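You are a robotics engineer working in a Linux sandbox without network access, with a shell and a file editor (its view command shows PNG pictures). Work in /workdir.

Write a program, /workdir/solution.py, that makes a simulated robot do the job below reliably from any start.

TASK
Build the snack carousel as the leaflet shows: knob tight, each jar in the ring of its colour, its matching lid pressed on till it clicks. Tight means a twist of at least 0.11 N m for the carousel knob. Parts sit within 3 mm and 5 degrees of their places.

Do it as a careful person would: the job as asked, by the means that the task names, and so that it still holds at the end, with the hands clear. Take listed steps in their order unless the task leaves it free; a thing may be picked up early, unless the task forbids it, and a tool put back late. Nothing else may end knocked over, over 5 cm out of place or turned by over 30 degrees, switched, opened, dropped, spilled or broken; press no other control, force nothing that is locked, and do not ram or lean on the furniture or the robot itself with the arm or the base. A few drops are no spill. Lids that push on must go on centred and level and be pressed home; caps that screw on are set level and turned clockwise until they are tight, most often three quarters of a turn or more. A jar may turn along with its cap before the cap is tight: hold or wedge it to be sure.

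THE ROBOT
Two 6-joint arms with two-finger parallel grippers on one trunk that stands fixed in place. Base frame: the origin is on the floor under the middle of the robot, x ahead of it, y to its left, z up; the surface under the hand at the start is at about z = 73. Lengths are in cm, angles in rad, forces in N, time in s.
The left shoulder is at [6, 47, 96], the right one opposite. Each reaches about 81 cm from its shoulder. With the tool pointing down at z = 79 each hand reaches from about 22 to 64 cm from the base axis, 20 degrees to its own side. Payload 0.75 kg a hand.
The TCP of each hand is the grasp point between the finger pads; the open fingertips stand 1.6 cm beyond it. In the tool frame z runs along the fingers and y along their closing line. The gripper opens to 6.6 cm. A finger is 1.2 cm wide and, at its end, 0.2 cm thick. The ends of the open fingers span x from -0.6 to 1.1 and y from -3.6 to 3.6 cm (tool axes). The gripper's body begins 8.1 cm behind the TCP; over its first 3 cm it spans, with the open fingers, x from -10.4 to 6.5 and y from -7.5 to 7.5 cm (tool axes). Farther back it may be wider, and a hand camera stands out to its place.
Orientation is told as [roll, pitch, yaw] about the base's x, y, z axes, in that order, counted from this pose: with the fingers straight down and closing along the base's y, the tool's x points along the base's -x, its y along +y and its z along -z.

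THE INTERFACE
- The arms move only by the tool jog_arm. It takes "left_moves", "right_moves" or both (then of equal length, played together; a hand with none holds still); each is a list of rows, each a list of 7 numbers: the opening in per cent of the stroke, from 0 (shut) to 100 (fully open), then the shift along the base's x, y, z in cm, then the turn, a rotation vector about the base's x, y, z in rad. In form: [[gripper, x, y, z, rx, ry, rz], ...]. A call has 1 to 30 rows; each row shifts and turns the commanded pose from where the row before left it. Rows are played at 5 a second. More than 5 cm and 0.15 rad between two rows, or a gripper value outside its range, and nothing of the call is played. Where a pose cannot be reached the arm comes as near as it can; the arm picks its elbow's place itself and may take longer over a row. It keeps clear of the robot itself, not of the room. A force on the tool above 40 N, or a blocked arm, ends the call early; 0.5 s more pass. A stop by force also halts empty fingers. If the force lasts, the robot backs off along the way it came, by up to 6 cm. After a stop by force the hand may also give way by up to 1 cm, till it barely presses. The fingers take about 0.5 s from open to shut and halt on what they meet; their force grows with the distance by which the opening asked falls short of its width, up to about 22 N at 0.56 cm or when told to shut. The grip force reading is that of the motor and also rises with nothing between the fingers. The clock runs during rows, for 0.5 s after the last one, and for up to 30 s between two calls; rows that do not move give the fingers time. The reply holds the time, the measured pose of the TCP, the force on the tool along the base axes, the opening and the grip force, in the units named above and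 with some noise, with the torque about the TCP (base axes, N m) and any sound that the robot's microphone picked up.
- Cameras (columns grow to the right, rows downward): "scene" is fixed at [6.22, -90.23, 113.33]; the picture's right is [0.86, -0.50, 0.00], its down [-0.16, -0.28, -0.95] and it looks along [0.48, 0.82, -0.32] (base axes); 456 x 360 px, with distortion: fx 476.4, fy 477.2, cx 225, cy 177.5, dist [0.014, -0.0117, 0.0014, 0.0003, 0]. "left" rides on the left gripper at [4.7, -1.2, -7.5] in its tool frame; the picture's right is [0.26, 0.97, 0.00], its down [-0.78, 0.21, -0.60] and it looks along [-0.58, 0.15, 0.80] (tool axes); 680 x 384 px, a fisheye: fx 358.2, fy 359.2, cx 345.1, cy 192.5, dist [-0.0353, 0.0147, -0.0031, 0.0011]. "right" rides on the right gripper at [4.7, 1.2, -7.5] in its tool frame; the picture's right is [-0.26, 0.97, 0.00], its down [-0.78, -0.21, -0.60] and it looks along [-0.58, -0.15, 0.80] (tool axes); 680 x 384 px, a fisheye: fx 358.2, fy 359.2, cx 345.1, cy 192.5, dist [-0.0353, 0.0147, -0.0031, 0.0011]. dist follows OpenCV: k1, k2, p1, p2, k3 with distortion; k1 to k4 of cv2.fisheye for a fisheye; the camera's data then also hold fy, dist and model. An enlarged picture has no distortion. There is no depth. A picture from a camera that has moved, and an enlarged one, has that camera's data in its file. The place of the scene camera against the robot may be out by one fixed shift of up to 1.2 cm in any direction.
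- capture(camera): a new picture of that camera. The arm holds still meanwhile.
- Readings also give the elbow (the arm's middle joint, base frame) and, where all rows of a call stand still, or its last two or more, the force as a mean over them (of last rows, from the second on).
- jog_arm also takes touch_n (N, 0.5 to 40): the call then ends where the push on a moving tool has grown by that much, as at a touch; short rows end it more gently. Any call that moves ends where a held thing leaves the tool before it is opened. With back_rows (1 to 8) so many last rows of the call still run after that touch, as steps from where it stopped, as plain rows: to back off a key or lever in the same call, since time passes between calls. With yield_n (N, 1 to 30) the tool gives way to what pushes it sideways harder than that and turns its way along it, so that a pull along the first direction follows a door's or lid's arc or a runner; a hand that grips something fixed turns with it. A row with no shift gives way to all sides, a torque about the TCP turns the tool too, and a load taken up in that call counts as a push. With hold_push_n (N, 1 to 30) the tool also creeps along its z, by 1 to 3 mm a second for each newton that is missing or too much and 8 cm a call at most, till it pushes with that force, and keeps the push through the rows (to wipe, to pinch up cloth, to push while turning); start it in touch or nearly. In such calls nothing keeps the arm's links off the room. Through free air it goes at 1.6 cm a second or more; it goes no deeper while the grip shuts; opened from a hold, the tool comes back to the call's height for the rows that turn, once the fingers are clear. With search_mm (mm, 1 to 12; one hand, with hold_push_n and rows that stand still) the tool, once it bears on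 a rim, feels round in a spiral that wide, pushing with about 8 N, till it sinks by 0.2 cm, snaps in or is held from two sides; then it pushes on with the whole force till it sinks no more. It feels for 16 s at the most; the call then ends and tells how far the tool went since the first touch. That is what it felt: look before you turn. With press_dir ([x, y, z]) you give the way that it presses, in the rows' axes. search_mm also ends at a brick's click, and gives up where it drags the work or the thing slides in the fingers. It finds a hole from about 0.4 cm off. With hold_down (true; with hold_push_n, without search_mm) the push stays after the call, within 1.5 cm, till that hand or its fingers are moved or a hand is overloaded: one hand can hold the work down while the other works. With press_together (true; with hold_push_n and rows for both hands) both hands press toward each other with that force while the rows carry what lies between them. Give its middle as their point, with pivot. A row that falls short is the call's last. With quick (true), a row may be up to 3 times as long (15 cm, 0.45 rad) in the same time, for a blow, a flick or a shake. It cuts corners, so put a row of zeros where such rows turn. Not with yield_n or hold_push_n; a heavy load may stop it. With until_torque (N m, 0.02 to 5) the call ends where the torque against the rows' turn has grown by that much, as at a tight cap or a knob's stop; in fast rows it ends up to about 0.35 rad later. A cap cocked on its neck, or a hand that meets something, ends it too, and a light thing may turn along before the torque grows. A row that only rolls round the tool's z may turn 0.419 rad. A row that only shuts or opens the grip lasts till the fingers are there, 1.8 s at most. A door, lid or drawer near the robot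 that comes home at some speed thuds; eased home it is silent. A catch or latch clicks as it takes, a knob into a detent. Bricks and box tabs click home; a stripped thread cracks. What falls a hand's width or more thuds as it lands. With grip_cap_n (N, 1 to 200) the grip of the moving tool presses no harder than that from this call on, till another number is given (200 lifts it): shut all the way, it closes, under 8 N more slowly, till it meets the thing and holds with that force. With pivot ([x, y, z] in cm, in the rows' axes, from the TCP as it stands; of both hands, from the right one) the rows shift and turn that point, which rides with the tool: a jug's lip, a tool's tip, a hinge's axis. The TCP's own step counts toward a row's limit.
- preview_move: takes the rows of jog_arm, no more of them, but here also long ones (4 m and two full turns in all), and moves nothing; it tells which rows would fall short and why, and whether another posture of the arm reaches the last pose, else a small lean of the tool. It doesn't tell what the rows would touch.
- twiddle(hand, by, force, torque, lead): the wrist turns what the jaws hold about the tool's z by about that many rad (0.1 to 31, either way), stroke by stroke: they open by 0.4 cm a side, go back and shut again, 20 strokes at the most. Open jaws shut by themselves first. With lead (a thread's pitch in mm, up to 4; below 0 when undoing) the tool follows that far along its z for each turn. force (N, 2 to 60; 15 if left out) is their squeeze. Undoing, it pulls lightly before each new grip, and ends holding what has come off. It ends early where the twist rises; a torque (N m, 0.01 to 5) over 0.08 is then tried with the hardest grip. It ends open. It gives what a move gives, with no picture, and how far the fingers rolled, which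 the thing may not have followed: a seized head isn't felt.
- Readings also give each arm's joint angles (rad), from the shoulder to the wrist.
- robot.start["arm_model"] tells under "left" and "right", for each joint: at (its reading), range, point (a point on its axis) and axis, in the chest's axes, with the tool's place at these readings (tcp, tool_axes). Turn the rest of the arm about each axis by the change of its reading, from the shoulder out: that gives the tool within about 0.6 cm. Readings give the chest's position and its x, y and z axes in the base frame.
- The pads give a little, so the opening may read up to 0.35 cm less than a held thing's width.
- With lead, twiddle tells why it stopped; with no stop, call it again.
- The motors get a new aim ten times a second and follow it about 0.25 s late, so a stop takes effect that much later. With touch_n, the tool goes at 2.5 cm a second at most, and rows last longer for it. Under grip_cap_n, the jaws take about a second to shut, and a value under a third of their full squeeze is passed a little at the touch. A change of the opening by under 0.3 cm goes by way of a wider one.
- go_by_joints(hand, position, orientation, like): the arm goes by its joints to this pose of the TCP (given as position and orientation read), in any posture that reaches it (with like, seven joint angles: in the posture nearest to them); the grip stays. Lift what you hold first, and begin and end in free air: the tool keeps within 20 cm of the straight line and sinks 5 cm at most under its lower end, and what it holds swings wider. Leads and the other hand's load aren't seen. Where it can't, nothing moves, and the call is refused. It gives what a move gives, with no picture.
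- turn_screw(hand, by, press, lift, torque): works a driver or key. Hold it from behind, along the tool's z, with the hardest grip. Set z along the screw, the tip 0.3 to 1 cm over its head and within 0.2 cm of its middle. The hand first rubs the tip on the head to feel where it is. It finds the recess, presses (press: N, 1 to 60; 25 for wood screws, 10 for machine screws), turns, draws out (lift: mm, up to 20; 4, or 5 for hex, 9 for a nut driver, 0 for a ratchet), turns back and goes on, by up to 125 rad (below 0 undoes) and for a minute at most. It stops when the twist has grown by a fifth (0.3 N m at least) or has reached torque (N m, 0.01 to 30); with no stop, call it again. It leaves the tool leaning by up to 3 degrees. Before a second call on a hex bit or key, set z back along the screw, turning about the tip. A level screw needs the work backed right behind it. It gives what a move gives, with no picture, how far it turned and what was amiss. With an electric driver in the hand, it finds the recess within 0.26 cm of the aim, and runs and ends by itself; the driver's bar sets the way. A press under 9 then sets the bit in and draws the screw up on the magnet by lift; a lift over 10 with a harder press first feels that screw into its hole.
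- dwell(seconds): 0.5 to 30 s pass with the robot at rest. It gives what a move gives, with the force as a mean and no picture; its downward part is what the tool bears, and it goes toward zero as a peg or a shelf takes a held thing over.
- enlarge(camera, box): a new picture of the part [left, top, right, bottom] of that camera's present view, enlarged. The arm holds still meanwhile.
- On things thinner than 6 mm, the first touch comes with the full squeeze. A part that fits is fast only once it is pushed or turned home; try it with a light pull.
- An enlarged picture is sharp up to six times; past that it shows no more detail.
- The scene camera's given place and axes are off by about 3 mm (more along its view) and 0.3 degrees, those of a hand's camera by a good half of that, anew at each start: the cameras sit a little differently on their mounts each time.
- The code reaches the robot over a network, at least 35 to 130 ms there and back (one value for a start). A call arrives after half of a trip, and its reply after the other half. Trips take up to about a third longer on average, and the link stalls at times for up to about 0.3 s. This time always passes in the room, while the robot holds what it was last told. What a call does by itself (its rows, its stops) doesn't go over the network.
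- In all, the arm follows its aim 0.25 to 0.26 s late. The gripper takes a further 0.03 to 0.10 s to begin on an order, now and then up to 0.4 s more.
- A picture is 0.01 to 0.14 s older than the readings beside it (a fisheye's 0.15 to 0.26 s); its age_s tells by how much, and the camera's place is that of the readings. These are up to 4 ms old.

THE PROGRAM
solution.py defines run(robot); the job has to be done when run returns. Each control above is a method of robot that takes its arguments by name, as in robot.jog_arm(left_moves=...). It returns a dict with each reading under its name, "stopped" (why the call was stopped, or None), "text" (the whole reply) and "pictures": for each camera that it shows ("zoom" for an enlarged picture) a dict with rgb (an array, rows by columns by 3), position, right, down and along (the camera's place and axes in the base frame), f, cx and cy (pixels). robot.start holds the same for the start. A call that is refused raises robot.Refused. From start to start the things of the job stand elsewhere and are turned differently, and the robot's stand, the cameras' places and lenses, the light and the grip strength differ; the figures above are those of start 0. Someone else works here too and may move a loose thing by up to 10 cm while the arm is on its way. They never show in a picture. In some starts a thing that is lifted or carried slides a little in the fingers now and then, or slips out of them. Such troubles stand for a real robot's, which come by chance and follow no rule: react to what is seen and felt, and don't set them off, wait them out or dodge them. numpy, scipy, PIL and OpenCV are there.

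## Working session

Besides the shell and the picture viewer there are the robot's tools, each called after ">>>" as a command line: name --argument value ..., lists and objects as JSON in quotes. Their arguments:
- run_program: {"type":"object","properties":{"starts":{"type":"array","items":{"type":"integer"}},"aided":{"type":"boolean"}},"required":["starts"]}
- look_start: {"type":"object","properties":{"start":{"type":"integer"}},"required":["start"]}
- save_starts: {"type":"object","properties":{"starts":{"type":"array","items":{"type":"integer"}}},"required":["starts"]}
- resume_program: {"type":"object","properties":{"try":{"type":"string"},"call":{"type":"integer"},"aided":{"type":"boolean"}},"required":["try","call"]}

Start 0 reads:
time_s: 0.0
left_position: [38.75, 15.38, 95.09]
left_orientation: [0.016, 0.016, -0.003]
left_ft_force: [0.0, 0.4, 0.2]
left_moment: [0.01, 0.01, 0.0]
left_opening: 6.6
left_gripper_force: 0.0
left_joint angles: [0.768, 0.38, 0.0, 1.41, 0.0, 1.372, 0.764]
left_elbow: [18.0, 35.38, 121.58]
right_position: [35.93, -21.32, 106.08]
right_orientation: [-0.012, 0.014, 0.005]
right_ft_force: [-0.2, 0.1, 1.0]
right_moment: [-0.01, 0.01, 0.01]
right_opening: 6.6
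right_gripper_force: 0.1
right_joint angles: [0.709, 0.131, 0.0, 1.403, 0.0, 1.627, 0.703]
right_elbow: [13.49, -40.6, 125.01]
chest position: [-0.01, -0.02, 96.01]
chest axes: [[1.0, 0.0, 0.0], [0.0, 1.0, 0.0], [0.0, 0.0, 1.0]]
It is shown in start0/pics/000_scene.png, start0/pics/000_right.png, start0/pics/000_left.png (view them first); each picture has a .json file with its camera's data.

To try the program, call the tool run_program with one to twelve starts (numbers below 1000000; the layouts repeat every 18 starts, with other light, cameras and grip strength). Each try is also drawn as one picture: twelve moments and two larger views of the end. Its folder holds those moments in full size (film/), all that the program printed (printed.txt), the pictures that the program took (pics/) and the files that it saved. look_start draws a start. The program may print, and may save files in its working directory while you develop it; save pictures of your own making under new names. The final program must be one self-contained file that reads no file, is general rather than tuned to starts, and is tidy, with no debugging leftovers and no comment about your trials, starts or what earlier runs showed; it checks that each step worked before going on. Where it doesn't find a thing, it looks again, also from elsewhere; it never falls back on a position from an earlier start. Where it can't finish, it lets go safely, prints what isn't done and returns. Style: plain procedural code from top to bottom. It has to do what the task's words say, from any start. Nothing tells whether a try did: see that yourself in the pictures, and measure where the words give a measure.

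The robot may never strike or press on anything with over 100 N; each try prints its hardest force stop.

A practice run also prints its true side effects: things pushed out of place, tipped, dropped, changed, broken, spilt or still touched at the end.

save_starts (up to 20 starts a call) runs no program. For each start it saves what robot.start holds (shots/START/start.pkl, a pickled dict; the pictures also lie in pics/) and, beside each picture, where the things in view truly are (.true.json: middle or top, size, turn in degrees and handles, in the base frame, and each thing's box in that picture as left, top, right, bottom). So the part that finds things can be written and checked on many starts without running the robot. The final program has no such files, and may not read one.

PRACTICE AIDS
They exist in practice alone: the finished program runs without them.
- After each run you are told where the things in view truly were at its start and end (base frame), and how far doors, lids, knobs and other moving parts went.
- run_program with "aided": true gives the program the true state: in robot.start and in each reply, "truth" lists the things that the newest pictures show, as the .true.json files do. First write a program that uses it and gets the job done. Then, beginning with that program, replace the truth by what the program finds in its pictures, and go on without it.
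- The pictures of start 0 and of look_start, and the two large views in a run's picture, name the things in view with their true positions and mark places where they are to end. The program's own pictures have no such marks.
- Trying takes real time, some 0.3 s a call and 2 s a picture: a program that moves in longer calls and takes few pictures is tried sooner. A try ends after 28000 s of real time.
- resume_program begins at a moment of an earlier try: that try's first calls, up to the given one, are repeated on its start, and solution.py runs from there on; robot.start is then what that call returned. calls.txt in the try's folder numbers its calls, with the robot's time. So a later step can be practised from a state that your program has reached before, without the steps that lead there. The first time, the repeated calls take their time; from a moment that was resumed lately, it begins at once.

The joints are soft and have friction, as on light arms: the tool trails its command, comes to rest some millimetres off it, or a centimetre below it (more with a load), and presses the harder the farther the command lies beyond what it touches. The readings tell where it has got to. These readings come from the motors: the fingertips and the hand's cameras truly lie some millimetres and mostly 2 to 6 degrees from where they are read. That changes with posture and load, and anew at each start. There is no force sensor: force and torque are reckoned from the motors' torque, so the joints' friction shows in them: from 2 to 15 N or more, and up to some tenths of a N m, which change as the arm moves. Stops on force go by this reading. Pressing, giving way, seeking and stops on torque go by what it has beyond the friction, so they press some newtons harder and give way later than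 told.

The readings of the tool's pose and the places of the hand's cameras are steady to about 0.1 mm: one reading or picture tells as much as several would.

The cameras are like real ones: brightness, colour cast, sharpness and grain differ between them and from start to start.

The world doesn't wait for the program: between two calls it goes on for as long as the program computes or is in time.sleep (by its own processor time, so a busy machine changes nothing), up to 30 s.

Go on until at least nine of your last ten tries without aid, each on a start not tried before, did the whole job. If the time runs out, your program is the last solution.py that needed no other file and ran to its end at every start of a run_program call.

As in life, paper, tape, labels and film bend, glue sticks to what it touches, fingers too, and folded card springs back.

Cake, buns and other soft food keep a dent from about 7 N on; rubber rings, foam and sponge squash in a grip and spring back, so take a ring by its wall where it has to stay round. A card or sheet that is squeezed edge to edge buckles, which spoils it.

```bash
cd /workdir && ls -laR . | head -50 && cat start0/pics/*.json; nproc; free -g; python3 -c "import cv2, numpy, scipy; print(cv2.__version__, numpy.__version__, scipy.__version__)"
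```

```text
.:
total 16
drwxr-xr-x  4 agent agent 4096 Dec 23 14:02 .
drwxr-xr-x 22 root  root  4096 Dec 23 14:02 ..
drwxr-xr-x  2 agent agent 4096 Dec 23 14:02 pics
drwxr-xr-x  3 agent agent 4096 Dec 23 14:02 start0

./pics:
total 8
drwxr-xr-x 2 agent agent 4096 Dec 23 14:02 .
drwxr-xr-x 4 agent agent 4096 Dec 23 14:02 ..

./start0:
total 12
drwxr-xr-x 3 agent agent 4096 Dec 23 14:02 .
drwxr-xr-x 4 agent agent 4096 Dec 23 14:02 ..
drwxr-xr-x 2 agent agent 4096 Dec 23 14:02 pics

./start0/pics:
total 1000
drwxr-xr-x 2 agent agent   4096 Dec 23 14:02 .
drwxr-xr-x 3 agent agent   4096 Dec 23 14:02 ..
-rw-r--r-- 1 agent agent    270 Jan  1  1970 000_left.json
-rw-r--r-- 1 agent agent 378400 Jan  1  1970 000_left.png
-rw-r--r-- 1 agent agent    273 Jan  1  1970 000_right.json
-rw-r--r-- 1 agent agent 366756 Jan  1  1970 000_right.png
-rw-r--r-- 1 agent agent    273 Jan  1  1970 000_scene.json
-rw-r--r-- 1 agent agent 253262 Jan  1  1970 000_scene.png
{"position": [34.12, 14.01, 102.69], "right": [-0.2539, 0.967, 0.0183], "down": [0.7852, 0.195, 0.5877], "along": [0.5648, 0.1636, -0.8088], "f": 358.2, "cx": 345.1, "cy": 192.5, "fy": 359.2, "dist": [-0.0353, 0.0147, -0.0031, 0.0011], "model": "fisheye", "age_s": 0.21}{"position": [31.2, -20.04, 113.69], "right": [0.25, 0.9681, -0.0159], "down": [0.7854, -0.1932, 0.5881], "along": [0.5662, -0.1595, -0.8087], "f": 358.2, "cx": 345.1, "cy": 192.5, "fy": 359.2, "dist": [-0.0353, 0.0147, -0.0031, 0.0011], "model": "fisheye", "age_s": 0.221}{"position": [6.22, -90.23, 113.33], "right": [0.8649, -0.5019, 0.0], "down": [-0.1609, -0.2773, -0.9472], "along": [0.4754, 0.8193, -0.3205], "f": 476.4, "cx": 225.0, "cy": 177.5, "fy": 477.2, "dist": [0.014, -0.0117, 0.0014, 0.0003, 0], "model": "radial", "age_s": 0.037}2
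               total        used        free      shared  buff/cache   available
Mem:               3           0           3           0           0           3
Swap:              0           0           0
4.12.0 2.3.5 1.16.1
```

View /workdir/start0/pics/000_scene.png

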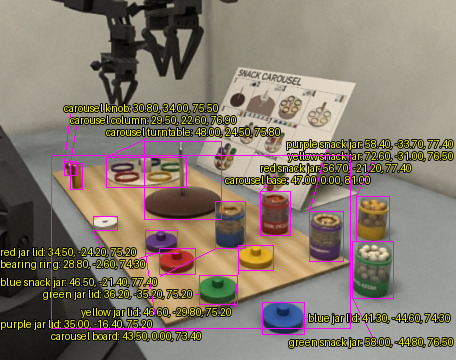

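View /workdir/start0/pics/000_right.png

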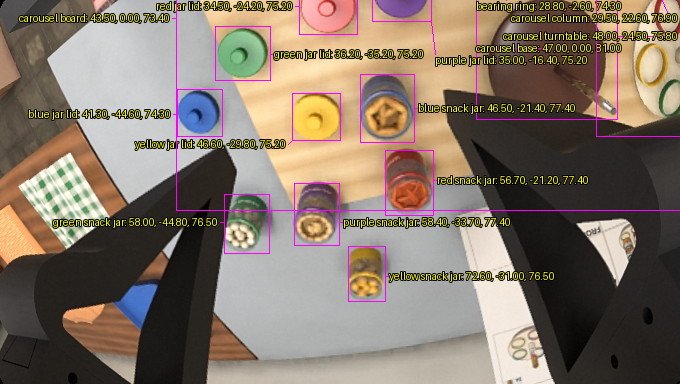

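View /workdir/start0/pics/000_left.png

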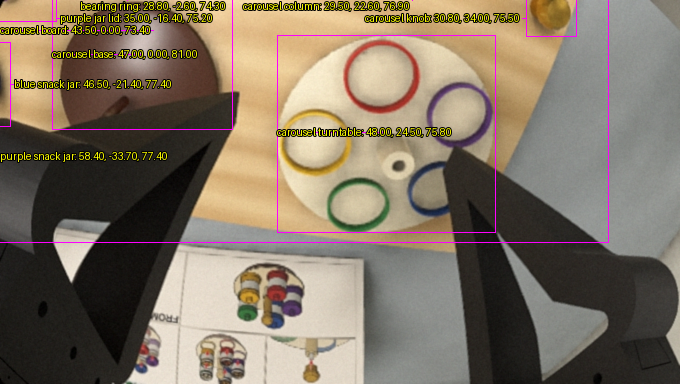

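>>> save_starts --starts '[0,1,2,3,4,5,6,7,8,9,10,11,12,13,14,15,16,17]'

```text
shots/0: start.pkl, pics/000_scene.true.json, pics/000_right.true.json, pics/000_left.true.json
shots/1: start.pkl, pics/000_scene.true.json, pics/000_right.true.json, pics/000_left.true.json
shots/2: start.pkl, pics/000_scene.true.json, pics/000_right.true.json, pics/000_left.true.json
shots/3: start.pkl, pics/000_scene.true.json, pics/000_right.true.json, pics/000_left.true.json
shots/4: start.pkl, pics/000_scene.true.json, pics/000_right.true.json, pics/000_left.true.json
shots/5: start.pkl, pics/000_scene.true.json, pics/000_right.true.json, pics/000_left.true.json
shots/6: start.pkl, pics/000_scene.true.json, pics/000_right.true.json, pics/000_left.true.json
shots/7: start.pkl, pics/000_scene.true.json, pics/000_right.true.json, pics/000_left.true.json
shots/8: start.pkl, pics/000_scene.true.json, pics/000_right.true.json, pics/000_left.true.json
shots/9: start.pkl, pics/000_scene.true.json, pics/000_right.true.json, pics/000_left.true.json
shots/10: start.pkl, pics/000_scene.true.json, pics/000_right.true.json, pics/000_left.true.json
shots/11: start.pkl, pics/000_scene.true.json, pics/000_right.true.json, pics/000_left.true.json
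shots/12: start.pkl, pics/000_scene.true.json, pics/000_right.true.json, pics/000_left.true.json
shots/13: start.pkl, pics/000_scene.true.json, pics/000_right.true.json, pics/000_left.true.json
shots/14: start.pkl, pics/000_scene.true.json, pics/000_right.true.json, pics/000_left.true.json
shots/15: start.pkl, pics/000_scene.true.json, pics/000_right.true.json, pics/000_left.true.json
shots/16: start.pkl, pics/000_scene.true.json, pics/000_right.true.json, pics/000_left.true.json
shots/17: start.pkl, pics/000_scene.true.json, pics/000_right.true.json, pics/000_left.true.json
```

```bash
cd /workdir && cat > solution.py <<'EOF'
import pickle
def run(robot):
    print(robot.start['text'])
    print({k:v for k,v in robot.start.items() if k not in ('pictures','text')})
    r = robot.enlarge(camera='scene', box=[200,55,380,215])
    print(r['text'])
    r = robot.enlarge(camera='scene', box=[220,65,296,125])
    r = robot.enlarge(camera='scene', box=[280,75,356,135])
    r = robot.enlarge(camera='scene', box=[205,110,281,170])
    r = robot.enlarge(camera='scene', box=[265,120,341,180])
    r = robot.enlarge(camera='scene', box=[140,135,230,225])
    r = robot.enlarge(camera='scene', box=[50,150,126,210])
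    r = robot.enlarge(camera='scene', box=[70,190,146,250])
    r = robot.enlarge(camera='scene', box=[100,135,200,205])
    r = robot.enlarge(camera='scene', box=[200,190,300,280])
    print(r['text'])
    print({k:v for k,v in r['pictures']['zoom'].items() if k!='rgb'}, r['pictures']['zoom']['rgb'].shape)
EOF
```

```text
(no output)
```

>>> run_program --starts '[0]' --aided true

```text
start 0: the program ran to its end; ended at 1 s after 10 calls; force stops 0; side effects: none; picture: runs/002_start0/film.png
truly, at the start (base frame, cm): carousel base middle [47.0, 0.0, 81.0], turned -90.0 degrees; bearing ring middle [28.8, -2.6, 74.3], turned 178.0 degrees; carousel turntable middle [48.0, 24.5, 75.8], turned -65.0 degrees; carousel column middle [29.5, 22.6, 76.9], turned 38.0 degrees; red snack jar middle [56.7, -21.2, 77.4], turned -23.0 degrees; yellow snack jar middle [72.6, -31.0, 76.5], turned 151.0 degrees; green snack jar middle [58.0, -44.8, 76.5], turned -94.0 degrees; blue snack jar middle [46.5, -21.4, 77.4], turned 105.0 degrees; purple snack jar middle [58.4, -33.7, 77.4], turned -86.0 degrees; carousel knob middle [30.8, 34.0, 75.5], turned 76.0 degrees; red jar lid middle [34.5, -24.2, 75.2], turned 13.0 degrees; yellow jar lid middle [46.6, -29.8, 75.2], turned 112.0 degrees; green jar lid middle [36.2, -35.2, 75.2], turned -108.0 degrees; blue jar lid middle [41.3, -44.6, 74.3], turned 83.0 degrees; purple jar lid middle [35.0, -16.4, 75.2], turned 177.0 degrees; carousel board middle [43.5, 0.0, 73.4], turned -90.0 degrees
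truly, at the end (base frame, cm): carousel base middle [47.0, 0.0, 81.0], turned -90.0 degrees; bearing ring middle [28.8, -2.6, 74.3], turned 178.0 degrees; carousel turntable middle [48.0, 24.5, 75.8], turned -65.0 degrees; carousel column middle [29.5, 22.6, 76.9], turned 38.0 degrees; red snack jar middle [56.7, -21.2, 77.4], turned -23.0 degrees; yellow snack jar middle [72.6, -31.0, 76.5], turned 151.0 degrees; green snack jar middle [58.0, -44.8, 76.5], turned -94.0 degrees; blue snack jar middle [46.5, -21.4, 77.4], turned 105.0 degrees; purple snack jar middle [58.4, -33.7, 77.4], turned -86.0 degrees; carousel knob middle [30.8, 34.0, 75.5], turned 76.0 degrees; red jar lid middle [34.5, -24.2, 75.2], turned 13.0 degrees; yellow jar lid middle [46.6, -29.8, 75.2], turned 112.0 degrees; green jar lid middle [36.2, -35.2, 75.2], turned -108.0 degrees; blue jar lid middle [41.3, -44.6, 74.3], turned 83.0 degrees; purple jar lid middle [35.0, -16.4, 75.2], turned 177.0 degrees; carousel board middle [43.5, 0.0, 73.4], turned -90.0 degrees
entre': [46.6, -29.8, 75.2], 'size': [5.8, 5.8, 2.7], 'yaw': 112.0, 'tilt': 0, 'foot_top_z': [73.9, 76.6]}, {'name': 'green jar lid', 'centre': [36.2, -35.2, 75.2], 'size': [5.8, 5.8, 2.7], 'yaw': -108.0, 'tilt': 0, 'foot_top_z': [73.9, 76.6]}, {'name': 'blue jar lid', 'centre': [41.3, -44.6, 74.3], 'size': [5.8, 5.8, 2.7], 'yaw': 83.0, 'tilt': 0, 'foot_top_z': [73.0, 75.7]}, {'name': 'purple jar lid', 'centre': [35.0, -16.4, 75.2], 'size': [5.8, 5.8, 2.7], 'yaw': 177.0, 'tilt': 0, 'foot_top_z': [73.9, 76.6]}, {'name': 'carousel board', 'centre': [43.5, 0.0, 73.4], 'size': [76.0, 34.0, 0.9], 'yaw': -90.0, 'tilt': 0, 'foot_top_z': [73.0, 73.9]}], 'arm_model': {'left': {'at': [0.76777, 0.38118, 0.0, 1.4104, 0.00035, 1.37218, 0.76376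], 'range': [[-3.05433, 3.05433], [-1.81514, 1.22173], [0.0, 0.0], [0.03491, 3.10669], [-3.05433, 3.05433], [-1.8326, 2.19911], [-3.05433, 3.05433]], 'point': [[6.0, 47.0, -4.8], [6.0, 47.0, 0.0], [6.0, 47.0, 0.0], [18.01, 35.41, 25.63], [32.05, 21.86, 21.25], [39.07, 15.08, 19.06], [38.9, 15.24, 8.59]], 'axis': [[0.0, 0.0, -1.0], [0.6945, 0.7195, 0.0], [0.0, 0.0, 0.0], [0.6945, 0.7195, 0.0], [-0.702, 0.6776, 0.2191], [0.6944, 0.7195, -0.0003], [0.0162, -0.0152, 0.9998]], 'slides': [False, False, False, False, False, False, False], 'tcp': [38.75, 15.38, -0.91], 'tool_axes': [[-0.9999, 0.0031, 0.0154], [0.0033, 0.9999, 0.0151], [-0.0154, 0.0152, -0.9998]]}, 'right': {'at': [0.70843, 0.1316, 0.0, 1.4029, 0.00052, 1.62647, 0.70267], 'range': [[-3.05433, 3.05433], [-1.81514, 1.22173], [0.0, 0.0], [0.03491, 3.10669], [-3.05433, 3.05433], [-1.8326, 2.19911], [-3.05433, 3.05433]], 'point': [[6.0, -47.0, -4.81], [6.0, -47.0, 0.0], [6.0, -47.0, 0.0], [13.47, -40.6, 28.96], [28.65, -27.59, 29.68], [36.24, -21.09, 30.05], [36.08, -21.22, 19.57]], 'axis': [[0.0, 0.0, 1.0], [-0.6506, 0.7594, 0.0], [0.0, 0.0, 0.0], [-0.6506, 0.7594, 0.0], [0.7589, 0.6502, 0.0363], [-0.6506, 0.7594, 0.0006], [-0.0151, -0.0122, -0.9998]], 'slides': [False, False, False, False, False, False, False], 'tcp': [35.95, -21.33, 10.08], 'tool_axes': [[-0.9999, -0.0048, 0.0144], [-0.005, 0.9999, -0.0121], [-0.0144, -0.0122, -0.9998]]}}}
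2.25 times; it has an f, cx and cy of its own
4.01 times; it has an f, cx and cy of its own
{'position': array([  6.22, -90.23, 113.33]), 'right': array([ 0.8649, -0.5019,  0.    ]), 'down': array([-0.1609, -0.2773, -0.9472]), 'along': array([ 0.4754,  0.8193, -0.3205]), 'f': 1909.3, 'cx': 127.8, 'cy': -50.0, 'age_s': 0.018} (360, 456, 3)
```

```bash
cd /workdir && ls -R runs | head -60; cat runs/002_start0/printed.txt | head -c 7000; cat runs/002_start0/calls.txt
```

```text
runs:
002_start0

runs/002_start0:
calls.txt
film
film.png
pics
printed.txt
solution.py

runs/002_start0/film:
00_0s.png
01_0s.png
02_0s.png
03_0s.png
04_0s.png
05_0s.png
06_1s.png
07_1s.png
08_1s.png
09_1s.png
10_1s.png
11_1s.png

runs/002_start0/pics:
000_left.json
000_left.png
000_right.json
000_right.png
000_scene.json
000_scene.png
001_zoom.json
001_zoom.png
002_zoom.json
002_zoom.png
003_zoom.json
003_zoom.png
004_zoom.json
004_zoom.png
005_zoom.json
005_zoom.png
006_zoom.json
006_zoom.png
007_zoom.json
007_zoom.png
008_zoom.json
008_zoom.png
009_zoom.json
009_zoom.png
010_zoom.json
010_zoom.png
time_s: 0.0
left_position: [38.75, 15.38, 95.09]
left_orientation: [0.016, 0.016, -0.003]
left_ft_force: [0.0, 0.4, 0.2]
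left_moment: [0.01, 0.01, 0.0]
left_opening: 6.6
left_gripper_force: 0.0
left_joint angles: [0.768, 0.38, 0.0, 1.41, 0.0, 1.372, 0.764]
left_elbow: [18.0, 35.38, 121.58]
right_position: [35.93, -21.32, 106.08]
right_orientation: [-0.012, 0.014, 0.005]
right_ft_force: [-0.2, 0.1, 1.0]
right_moment: [-0.01, 0.01, 0.01]
right_opening: 6.6
right_gripper_force: 0.1
right_joint angles: [0.709, 0.131, 0.0, 1.403, 0.0, 1.627, 0.703]
right_elbow: [13.49, -40.6, 125.01]
chest position: [-0.01, -0.02, 96.01]
chest axes: [[1.0, 0.0, 0.0], [0.0, 1.0, 0.0], [0.0, 0.0, 1.0]]
{'stopped': None, 'time_s': 0.0, 'left_position': [38.75, 15.38, 95.09], 'left_orientation': [0.016, 0.016, -0.003], 'left_ft_force': [0.0, 0.4, 0.2], 'left_moment': [0.01, 0.01, 0.0], 'left_opening': 6.6, 'left_gripper_force': 0.0, 'left_joint angles': [0.768, 0.38, 0.0, 1.41, 0.0, 1.372, 0.764], 'left_elbow': [18.0, 35.38, 121.58], 'right_position': [35.93, -21.32, 106.08], 'right_orientation': [-0.012, 0.014, 0.005], 'right_ft_force': [-0.2, 0.1, 1.0], 'right_moment': [-0.01, 0.01, 0.01], 'right_opening': 6.6, 'right_gripper_force': 0.1, 'right_joint angles': [0.709, 0.131, 0.0, 1.403, 0.0, 1.627, 0.703], 'right_elbow': [13.49, -40.6, 125.01], 'chest position': [-0.01, -0.02, 96.01], 'chest axes': [[1.0, 0.0, 0.0], [0.0, 1.0, 0.0], [0.0, 0.0, 1.0]], 'truth': [{'name': 'carousel base', 'centre': [47.0, 0.0, 81.0], 'size': [17.0, 17.0, 14.2], 'yaw': -90.0, 'tilt': 0, 'foot_top_z': [73.9, 88.1]}, {'name': 'bearing ring', 'centre': [28.8, -2.6, 74.3], 'size': [4.8, 4.8, 0.9], 'yaw': 178.0, 'tilt': 0, 'foot_top_z': [73.9, 74.8]}, {'name': 'carousel turntable', 'centre': [48.0, 24.5, 75.8], 'size': [20.8, 20.8, 3.9], 'yaw': -65.0, 'tilt': 0, 'foot_top_z': [73.9, 77.8]}, {'name': 'carousel column', 'centre': [29.5, 22.6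, 76.9], 'size': [2.4, 2.3, 6.0], 'yaw': 38.0, 'tilt': 0, 'foot_top_z': [73.9, 79.8]}, {'name': 'red snack jar', 'centre': [56.7, -21.2, 77.4], 'size': [5.4, 5.4, 7.0], 'yaw': -23.0, 'tilt': 0, 'foot_top_z': [73.9, 80.9]}, {'name': 'yellow snack jar', 'centre': [72.6, -31.0, 76.5], 'size': [5.4, 5.4, 7.0], 'yaw': 151.0, 'tilt': 0, 'foot_top_z': [73.0, 80.0]}, {'name': 'green snack jar', 'centre': [58.0, -44.8, 76.5], 'size': [5.4, 5.4, 7.0], 'yaw': -94.0, 'tilt': 0, 'foot_top_z': [73.0, 80.0]}, {'name': 'blue snack jar', 'centre': [46.5, -21.4, 77.4], 'size': [5.4, 5.4, 7.0], 'yaw': 105.0, 'tilt': 0, 'foot_top_z': [73.9, 80.9]}, {'name': 'purple snack jar', 'centre': [58.4, -33.7, 77.4], 'size': [5.4, 5.4, 7.0], 'yaw': -86.0, 'tilt': 0, 'foot_top_z': [73.9, 80.9]}, {'name': 'carousel knob', 'centre': [30.8, 34.0, 75.5], 'size': [3.4, 3.4, 3.3], 'yaw': 76.0, 'tilt': 0, 'foot_top_z': [73.9, 77.2]}, {'name': 'red jar lid', 'centre': [34.5, -24.2, 75.2], 'size': [5.8, 5.8, 2.7], 'yaw': 13.0, 'tilt': 0, 'foot_top_z': [73.9, 76.6]}, {'name': 'yellow jar lid', 'centre': [46.6, -29.8, 75.2], 'size': [5.8, 5.8, 2.7], 'yaw': 112.0, 'tilt': 0, 'foot_top_z': [73.9, 76.6]}, {'name': 'green jar lid', 'centre': [36.2, -35.2, 75.2], 'size': [5.8, 5.8, 2.7], 'yaw': -108.0, 'tilt': 0, 'foot_top_z': [73.9, 76.6]}, {'name': 'blue jar lid', 'centre': [41.3, -44.6, 74.3], 'size': [5.8, 5.8, 2.7], 'yaw': 83.0, 'tilt': 0, 'foot_top_z': [73.0, 75.7]}, {'name': 'purple jar lid', 'centre': [35.0, -16.4, 75.2], 'size': [5.8, 5.8, 2.7], 'yaw': 177.0, 'tilt': 0, 'foot_top_z': [73.9, 76.6]}, {'name': 'carousel board', 'centre': [43.5, 0.0, 73.4], 'size': [76.0, 34.0, 0.9], 'yaw': -90.0, 'tilt': 0, 'foot_top_z': [73.0, 73.9]}], 'arm_model': {'left': {'at': [0.76777, 0.38118, 0.0, 1.4104, 0.00035, 1.37218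, 0.76376], 'range': [[-3.05433, 3.05433], [-1.81514, 1.22173], [0.0, 0.0], [0.03491, 3.10669], [-3.05433, 3.05433], [-1.8326, 2.19911], [-3.05433, 3.05433]], 'point': [[6.0, 47.0, -4.8], [6.0, 47.0, 0.0], [6.0, 47.0, 0.0], [18.01, 35.41, 25.63], [32.05, 21.86, 21.25], [39.07, 15.08, 19.06], [38.9, 15.24, 8.59]], 'axis': [[0.0, 0.0, -1.0], [0.6945, 0.7195, 0.0], [0.0, 0.0, 0.0], [0.6945, 0.7195, 0.0], [-0.702, 0.6776, 0.2191], [0.6944, 0.7195, -0.0003], [0.0162, -0.0152, 0.9998]], 'slides': [False, False, False, False, False, False, False], 'tcp': [38.75, 15.38, -0.91], 'tool_axes': [[-0.9999, 0.0031, 0.0154], [0.0033, 0.9999, 0.0151], [-0.0154, 0.0152, -0.9998]]}, 'right': {'at': [0.70843, 0.1316, 0.0, 1.4029, 0.00052, 1.62647, 0.70267], 'range': [[-3.05433, 3.05433], [-1.81514, 1.22173], [0.0, 0.0], [0.03491, 3.10669], [-3.05433, 3.05433], [-1.8326, 2.19911], [-3.05433, 3.05433]], 'point': [[6.0, -47.0, -4.81], [6.0, -47.0, 0.0], [6.0, -47.0, 0.0], [13.47, -40.6, 28.96], [28.65, -27.59, 29.68], [36.24, -21.09, 30.05], [36.08, -21.22, 19.57]], 'axis': [[0.0, 0.0, 1.0], [-0.6506, 0.7594, 0.0], [0.0, 0.0, 0.0], [-0.6506, 0.7594, 0.0], [0.7589, 0.6502, 0.0363], [-0.6506, 0.7594, 0.0006], [-0.0151, -0.0122, -0.9998]], 'slides': [False, False, False, False, False, False, False], 'tcp': [35.95, -21.33, 10.08], 'tool_axes': [[-0.9999, -0.0048, 0.0144], [-0.005, 0.9999, -0.0121], [-0.0144, -0.0122, -0.9998]]}}}
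2.25 times; it has an f, cx and cy of its own
4.01 times; it has an f, cx and cy of its own
{'position': array([  6.22, -90.23, 113.33]), 'right': array([ 0.8649, -0.5019,  0.    ]), 'down': array([-0.1609, -0.2773, -0.9472]), 'along': array([ 0.4754,  0.8193, -0.3205]), 'f': 1909.3, 'cx': 127.8, 'cy': -50.0, 'age_s': 0.018} (360, 456, 3)
1 0.1 s enlarge
2 0.3 s enlarge
3 0.4 s enlarge
4 0.5 s enlarge
5 0.7 s enlarge
6 0.8 s enlarge
7 1.0 s enlarge
8 1.1 s enlarge
9 1.2 s enlarge
10 1.4 s enlarge
```

```bash
cd /workdir && mkdir -p tmp tools && cat > tools/mont.py <<'EOF'
import sys, cv2, numpy as np
def mont(files, out, cols=2, scale=1.0, label=True):
    ims=[]
    for f in files:
        im = cv2.imread(f) if isinstance(f,str) else f
        if scale!=1: im=cv2.resize(im,None,fx=scale,fy=scale,interpolation=cv2.INTER_CUBIC if scale>1 else cv2.INTER_AREA)
        im=im.copy()
        if label and isinstance(f,str):
            cv2.putText(im,'/'.join(f.split('/')[-3:]).replace('/pics','').replace('.png',''),(3,12),0,0.42,(0,255,255),1)
        ims.append(im)
    h=max(i.shape[0] for i in ims); w=max(i.shape[1] for i in ims)
    rows=(len(ims)+cols-1)//cols
    M=np.zeros((rows*h,cols*w,3),np.uint8)
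    for k,i in enumerate(ims):
        r,c=divmod(k,cols); M[r*h:r*h+i.shape[0],c*w:c*w+i.shape[1]]=i
    cv2.imwrite(out,M)
if __name__=='__main__':
    mont(sys.argv[4:],sys.argv[1],int(sys.argv[2]),float(sys.argv[3]))
EOF
python3 tools/mont.py tmp/a.png 2 1.6 runs/002_start0/pics/00[2-5]_zoom.png; python3 tools/mont.py tmp/b.png 3 1.2 runs/002_start0/pics/00[16789]_zoom.png runs/002_start0/pics/010_zoom.png
```

```text
(no output)
```

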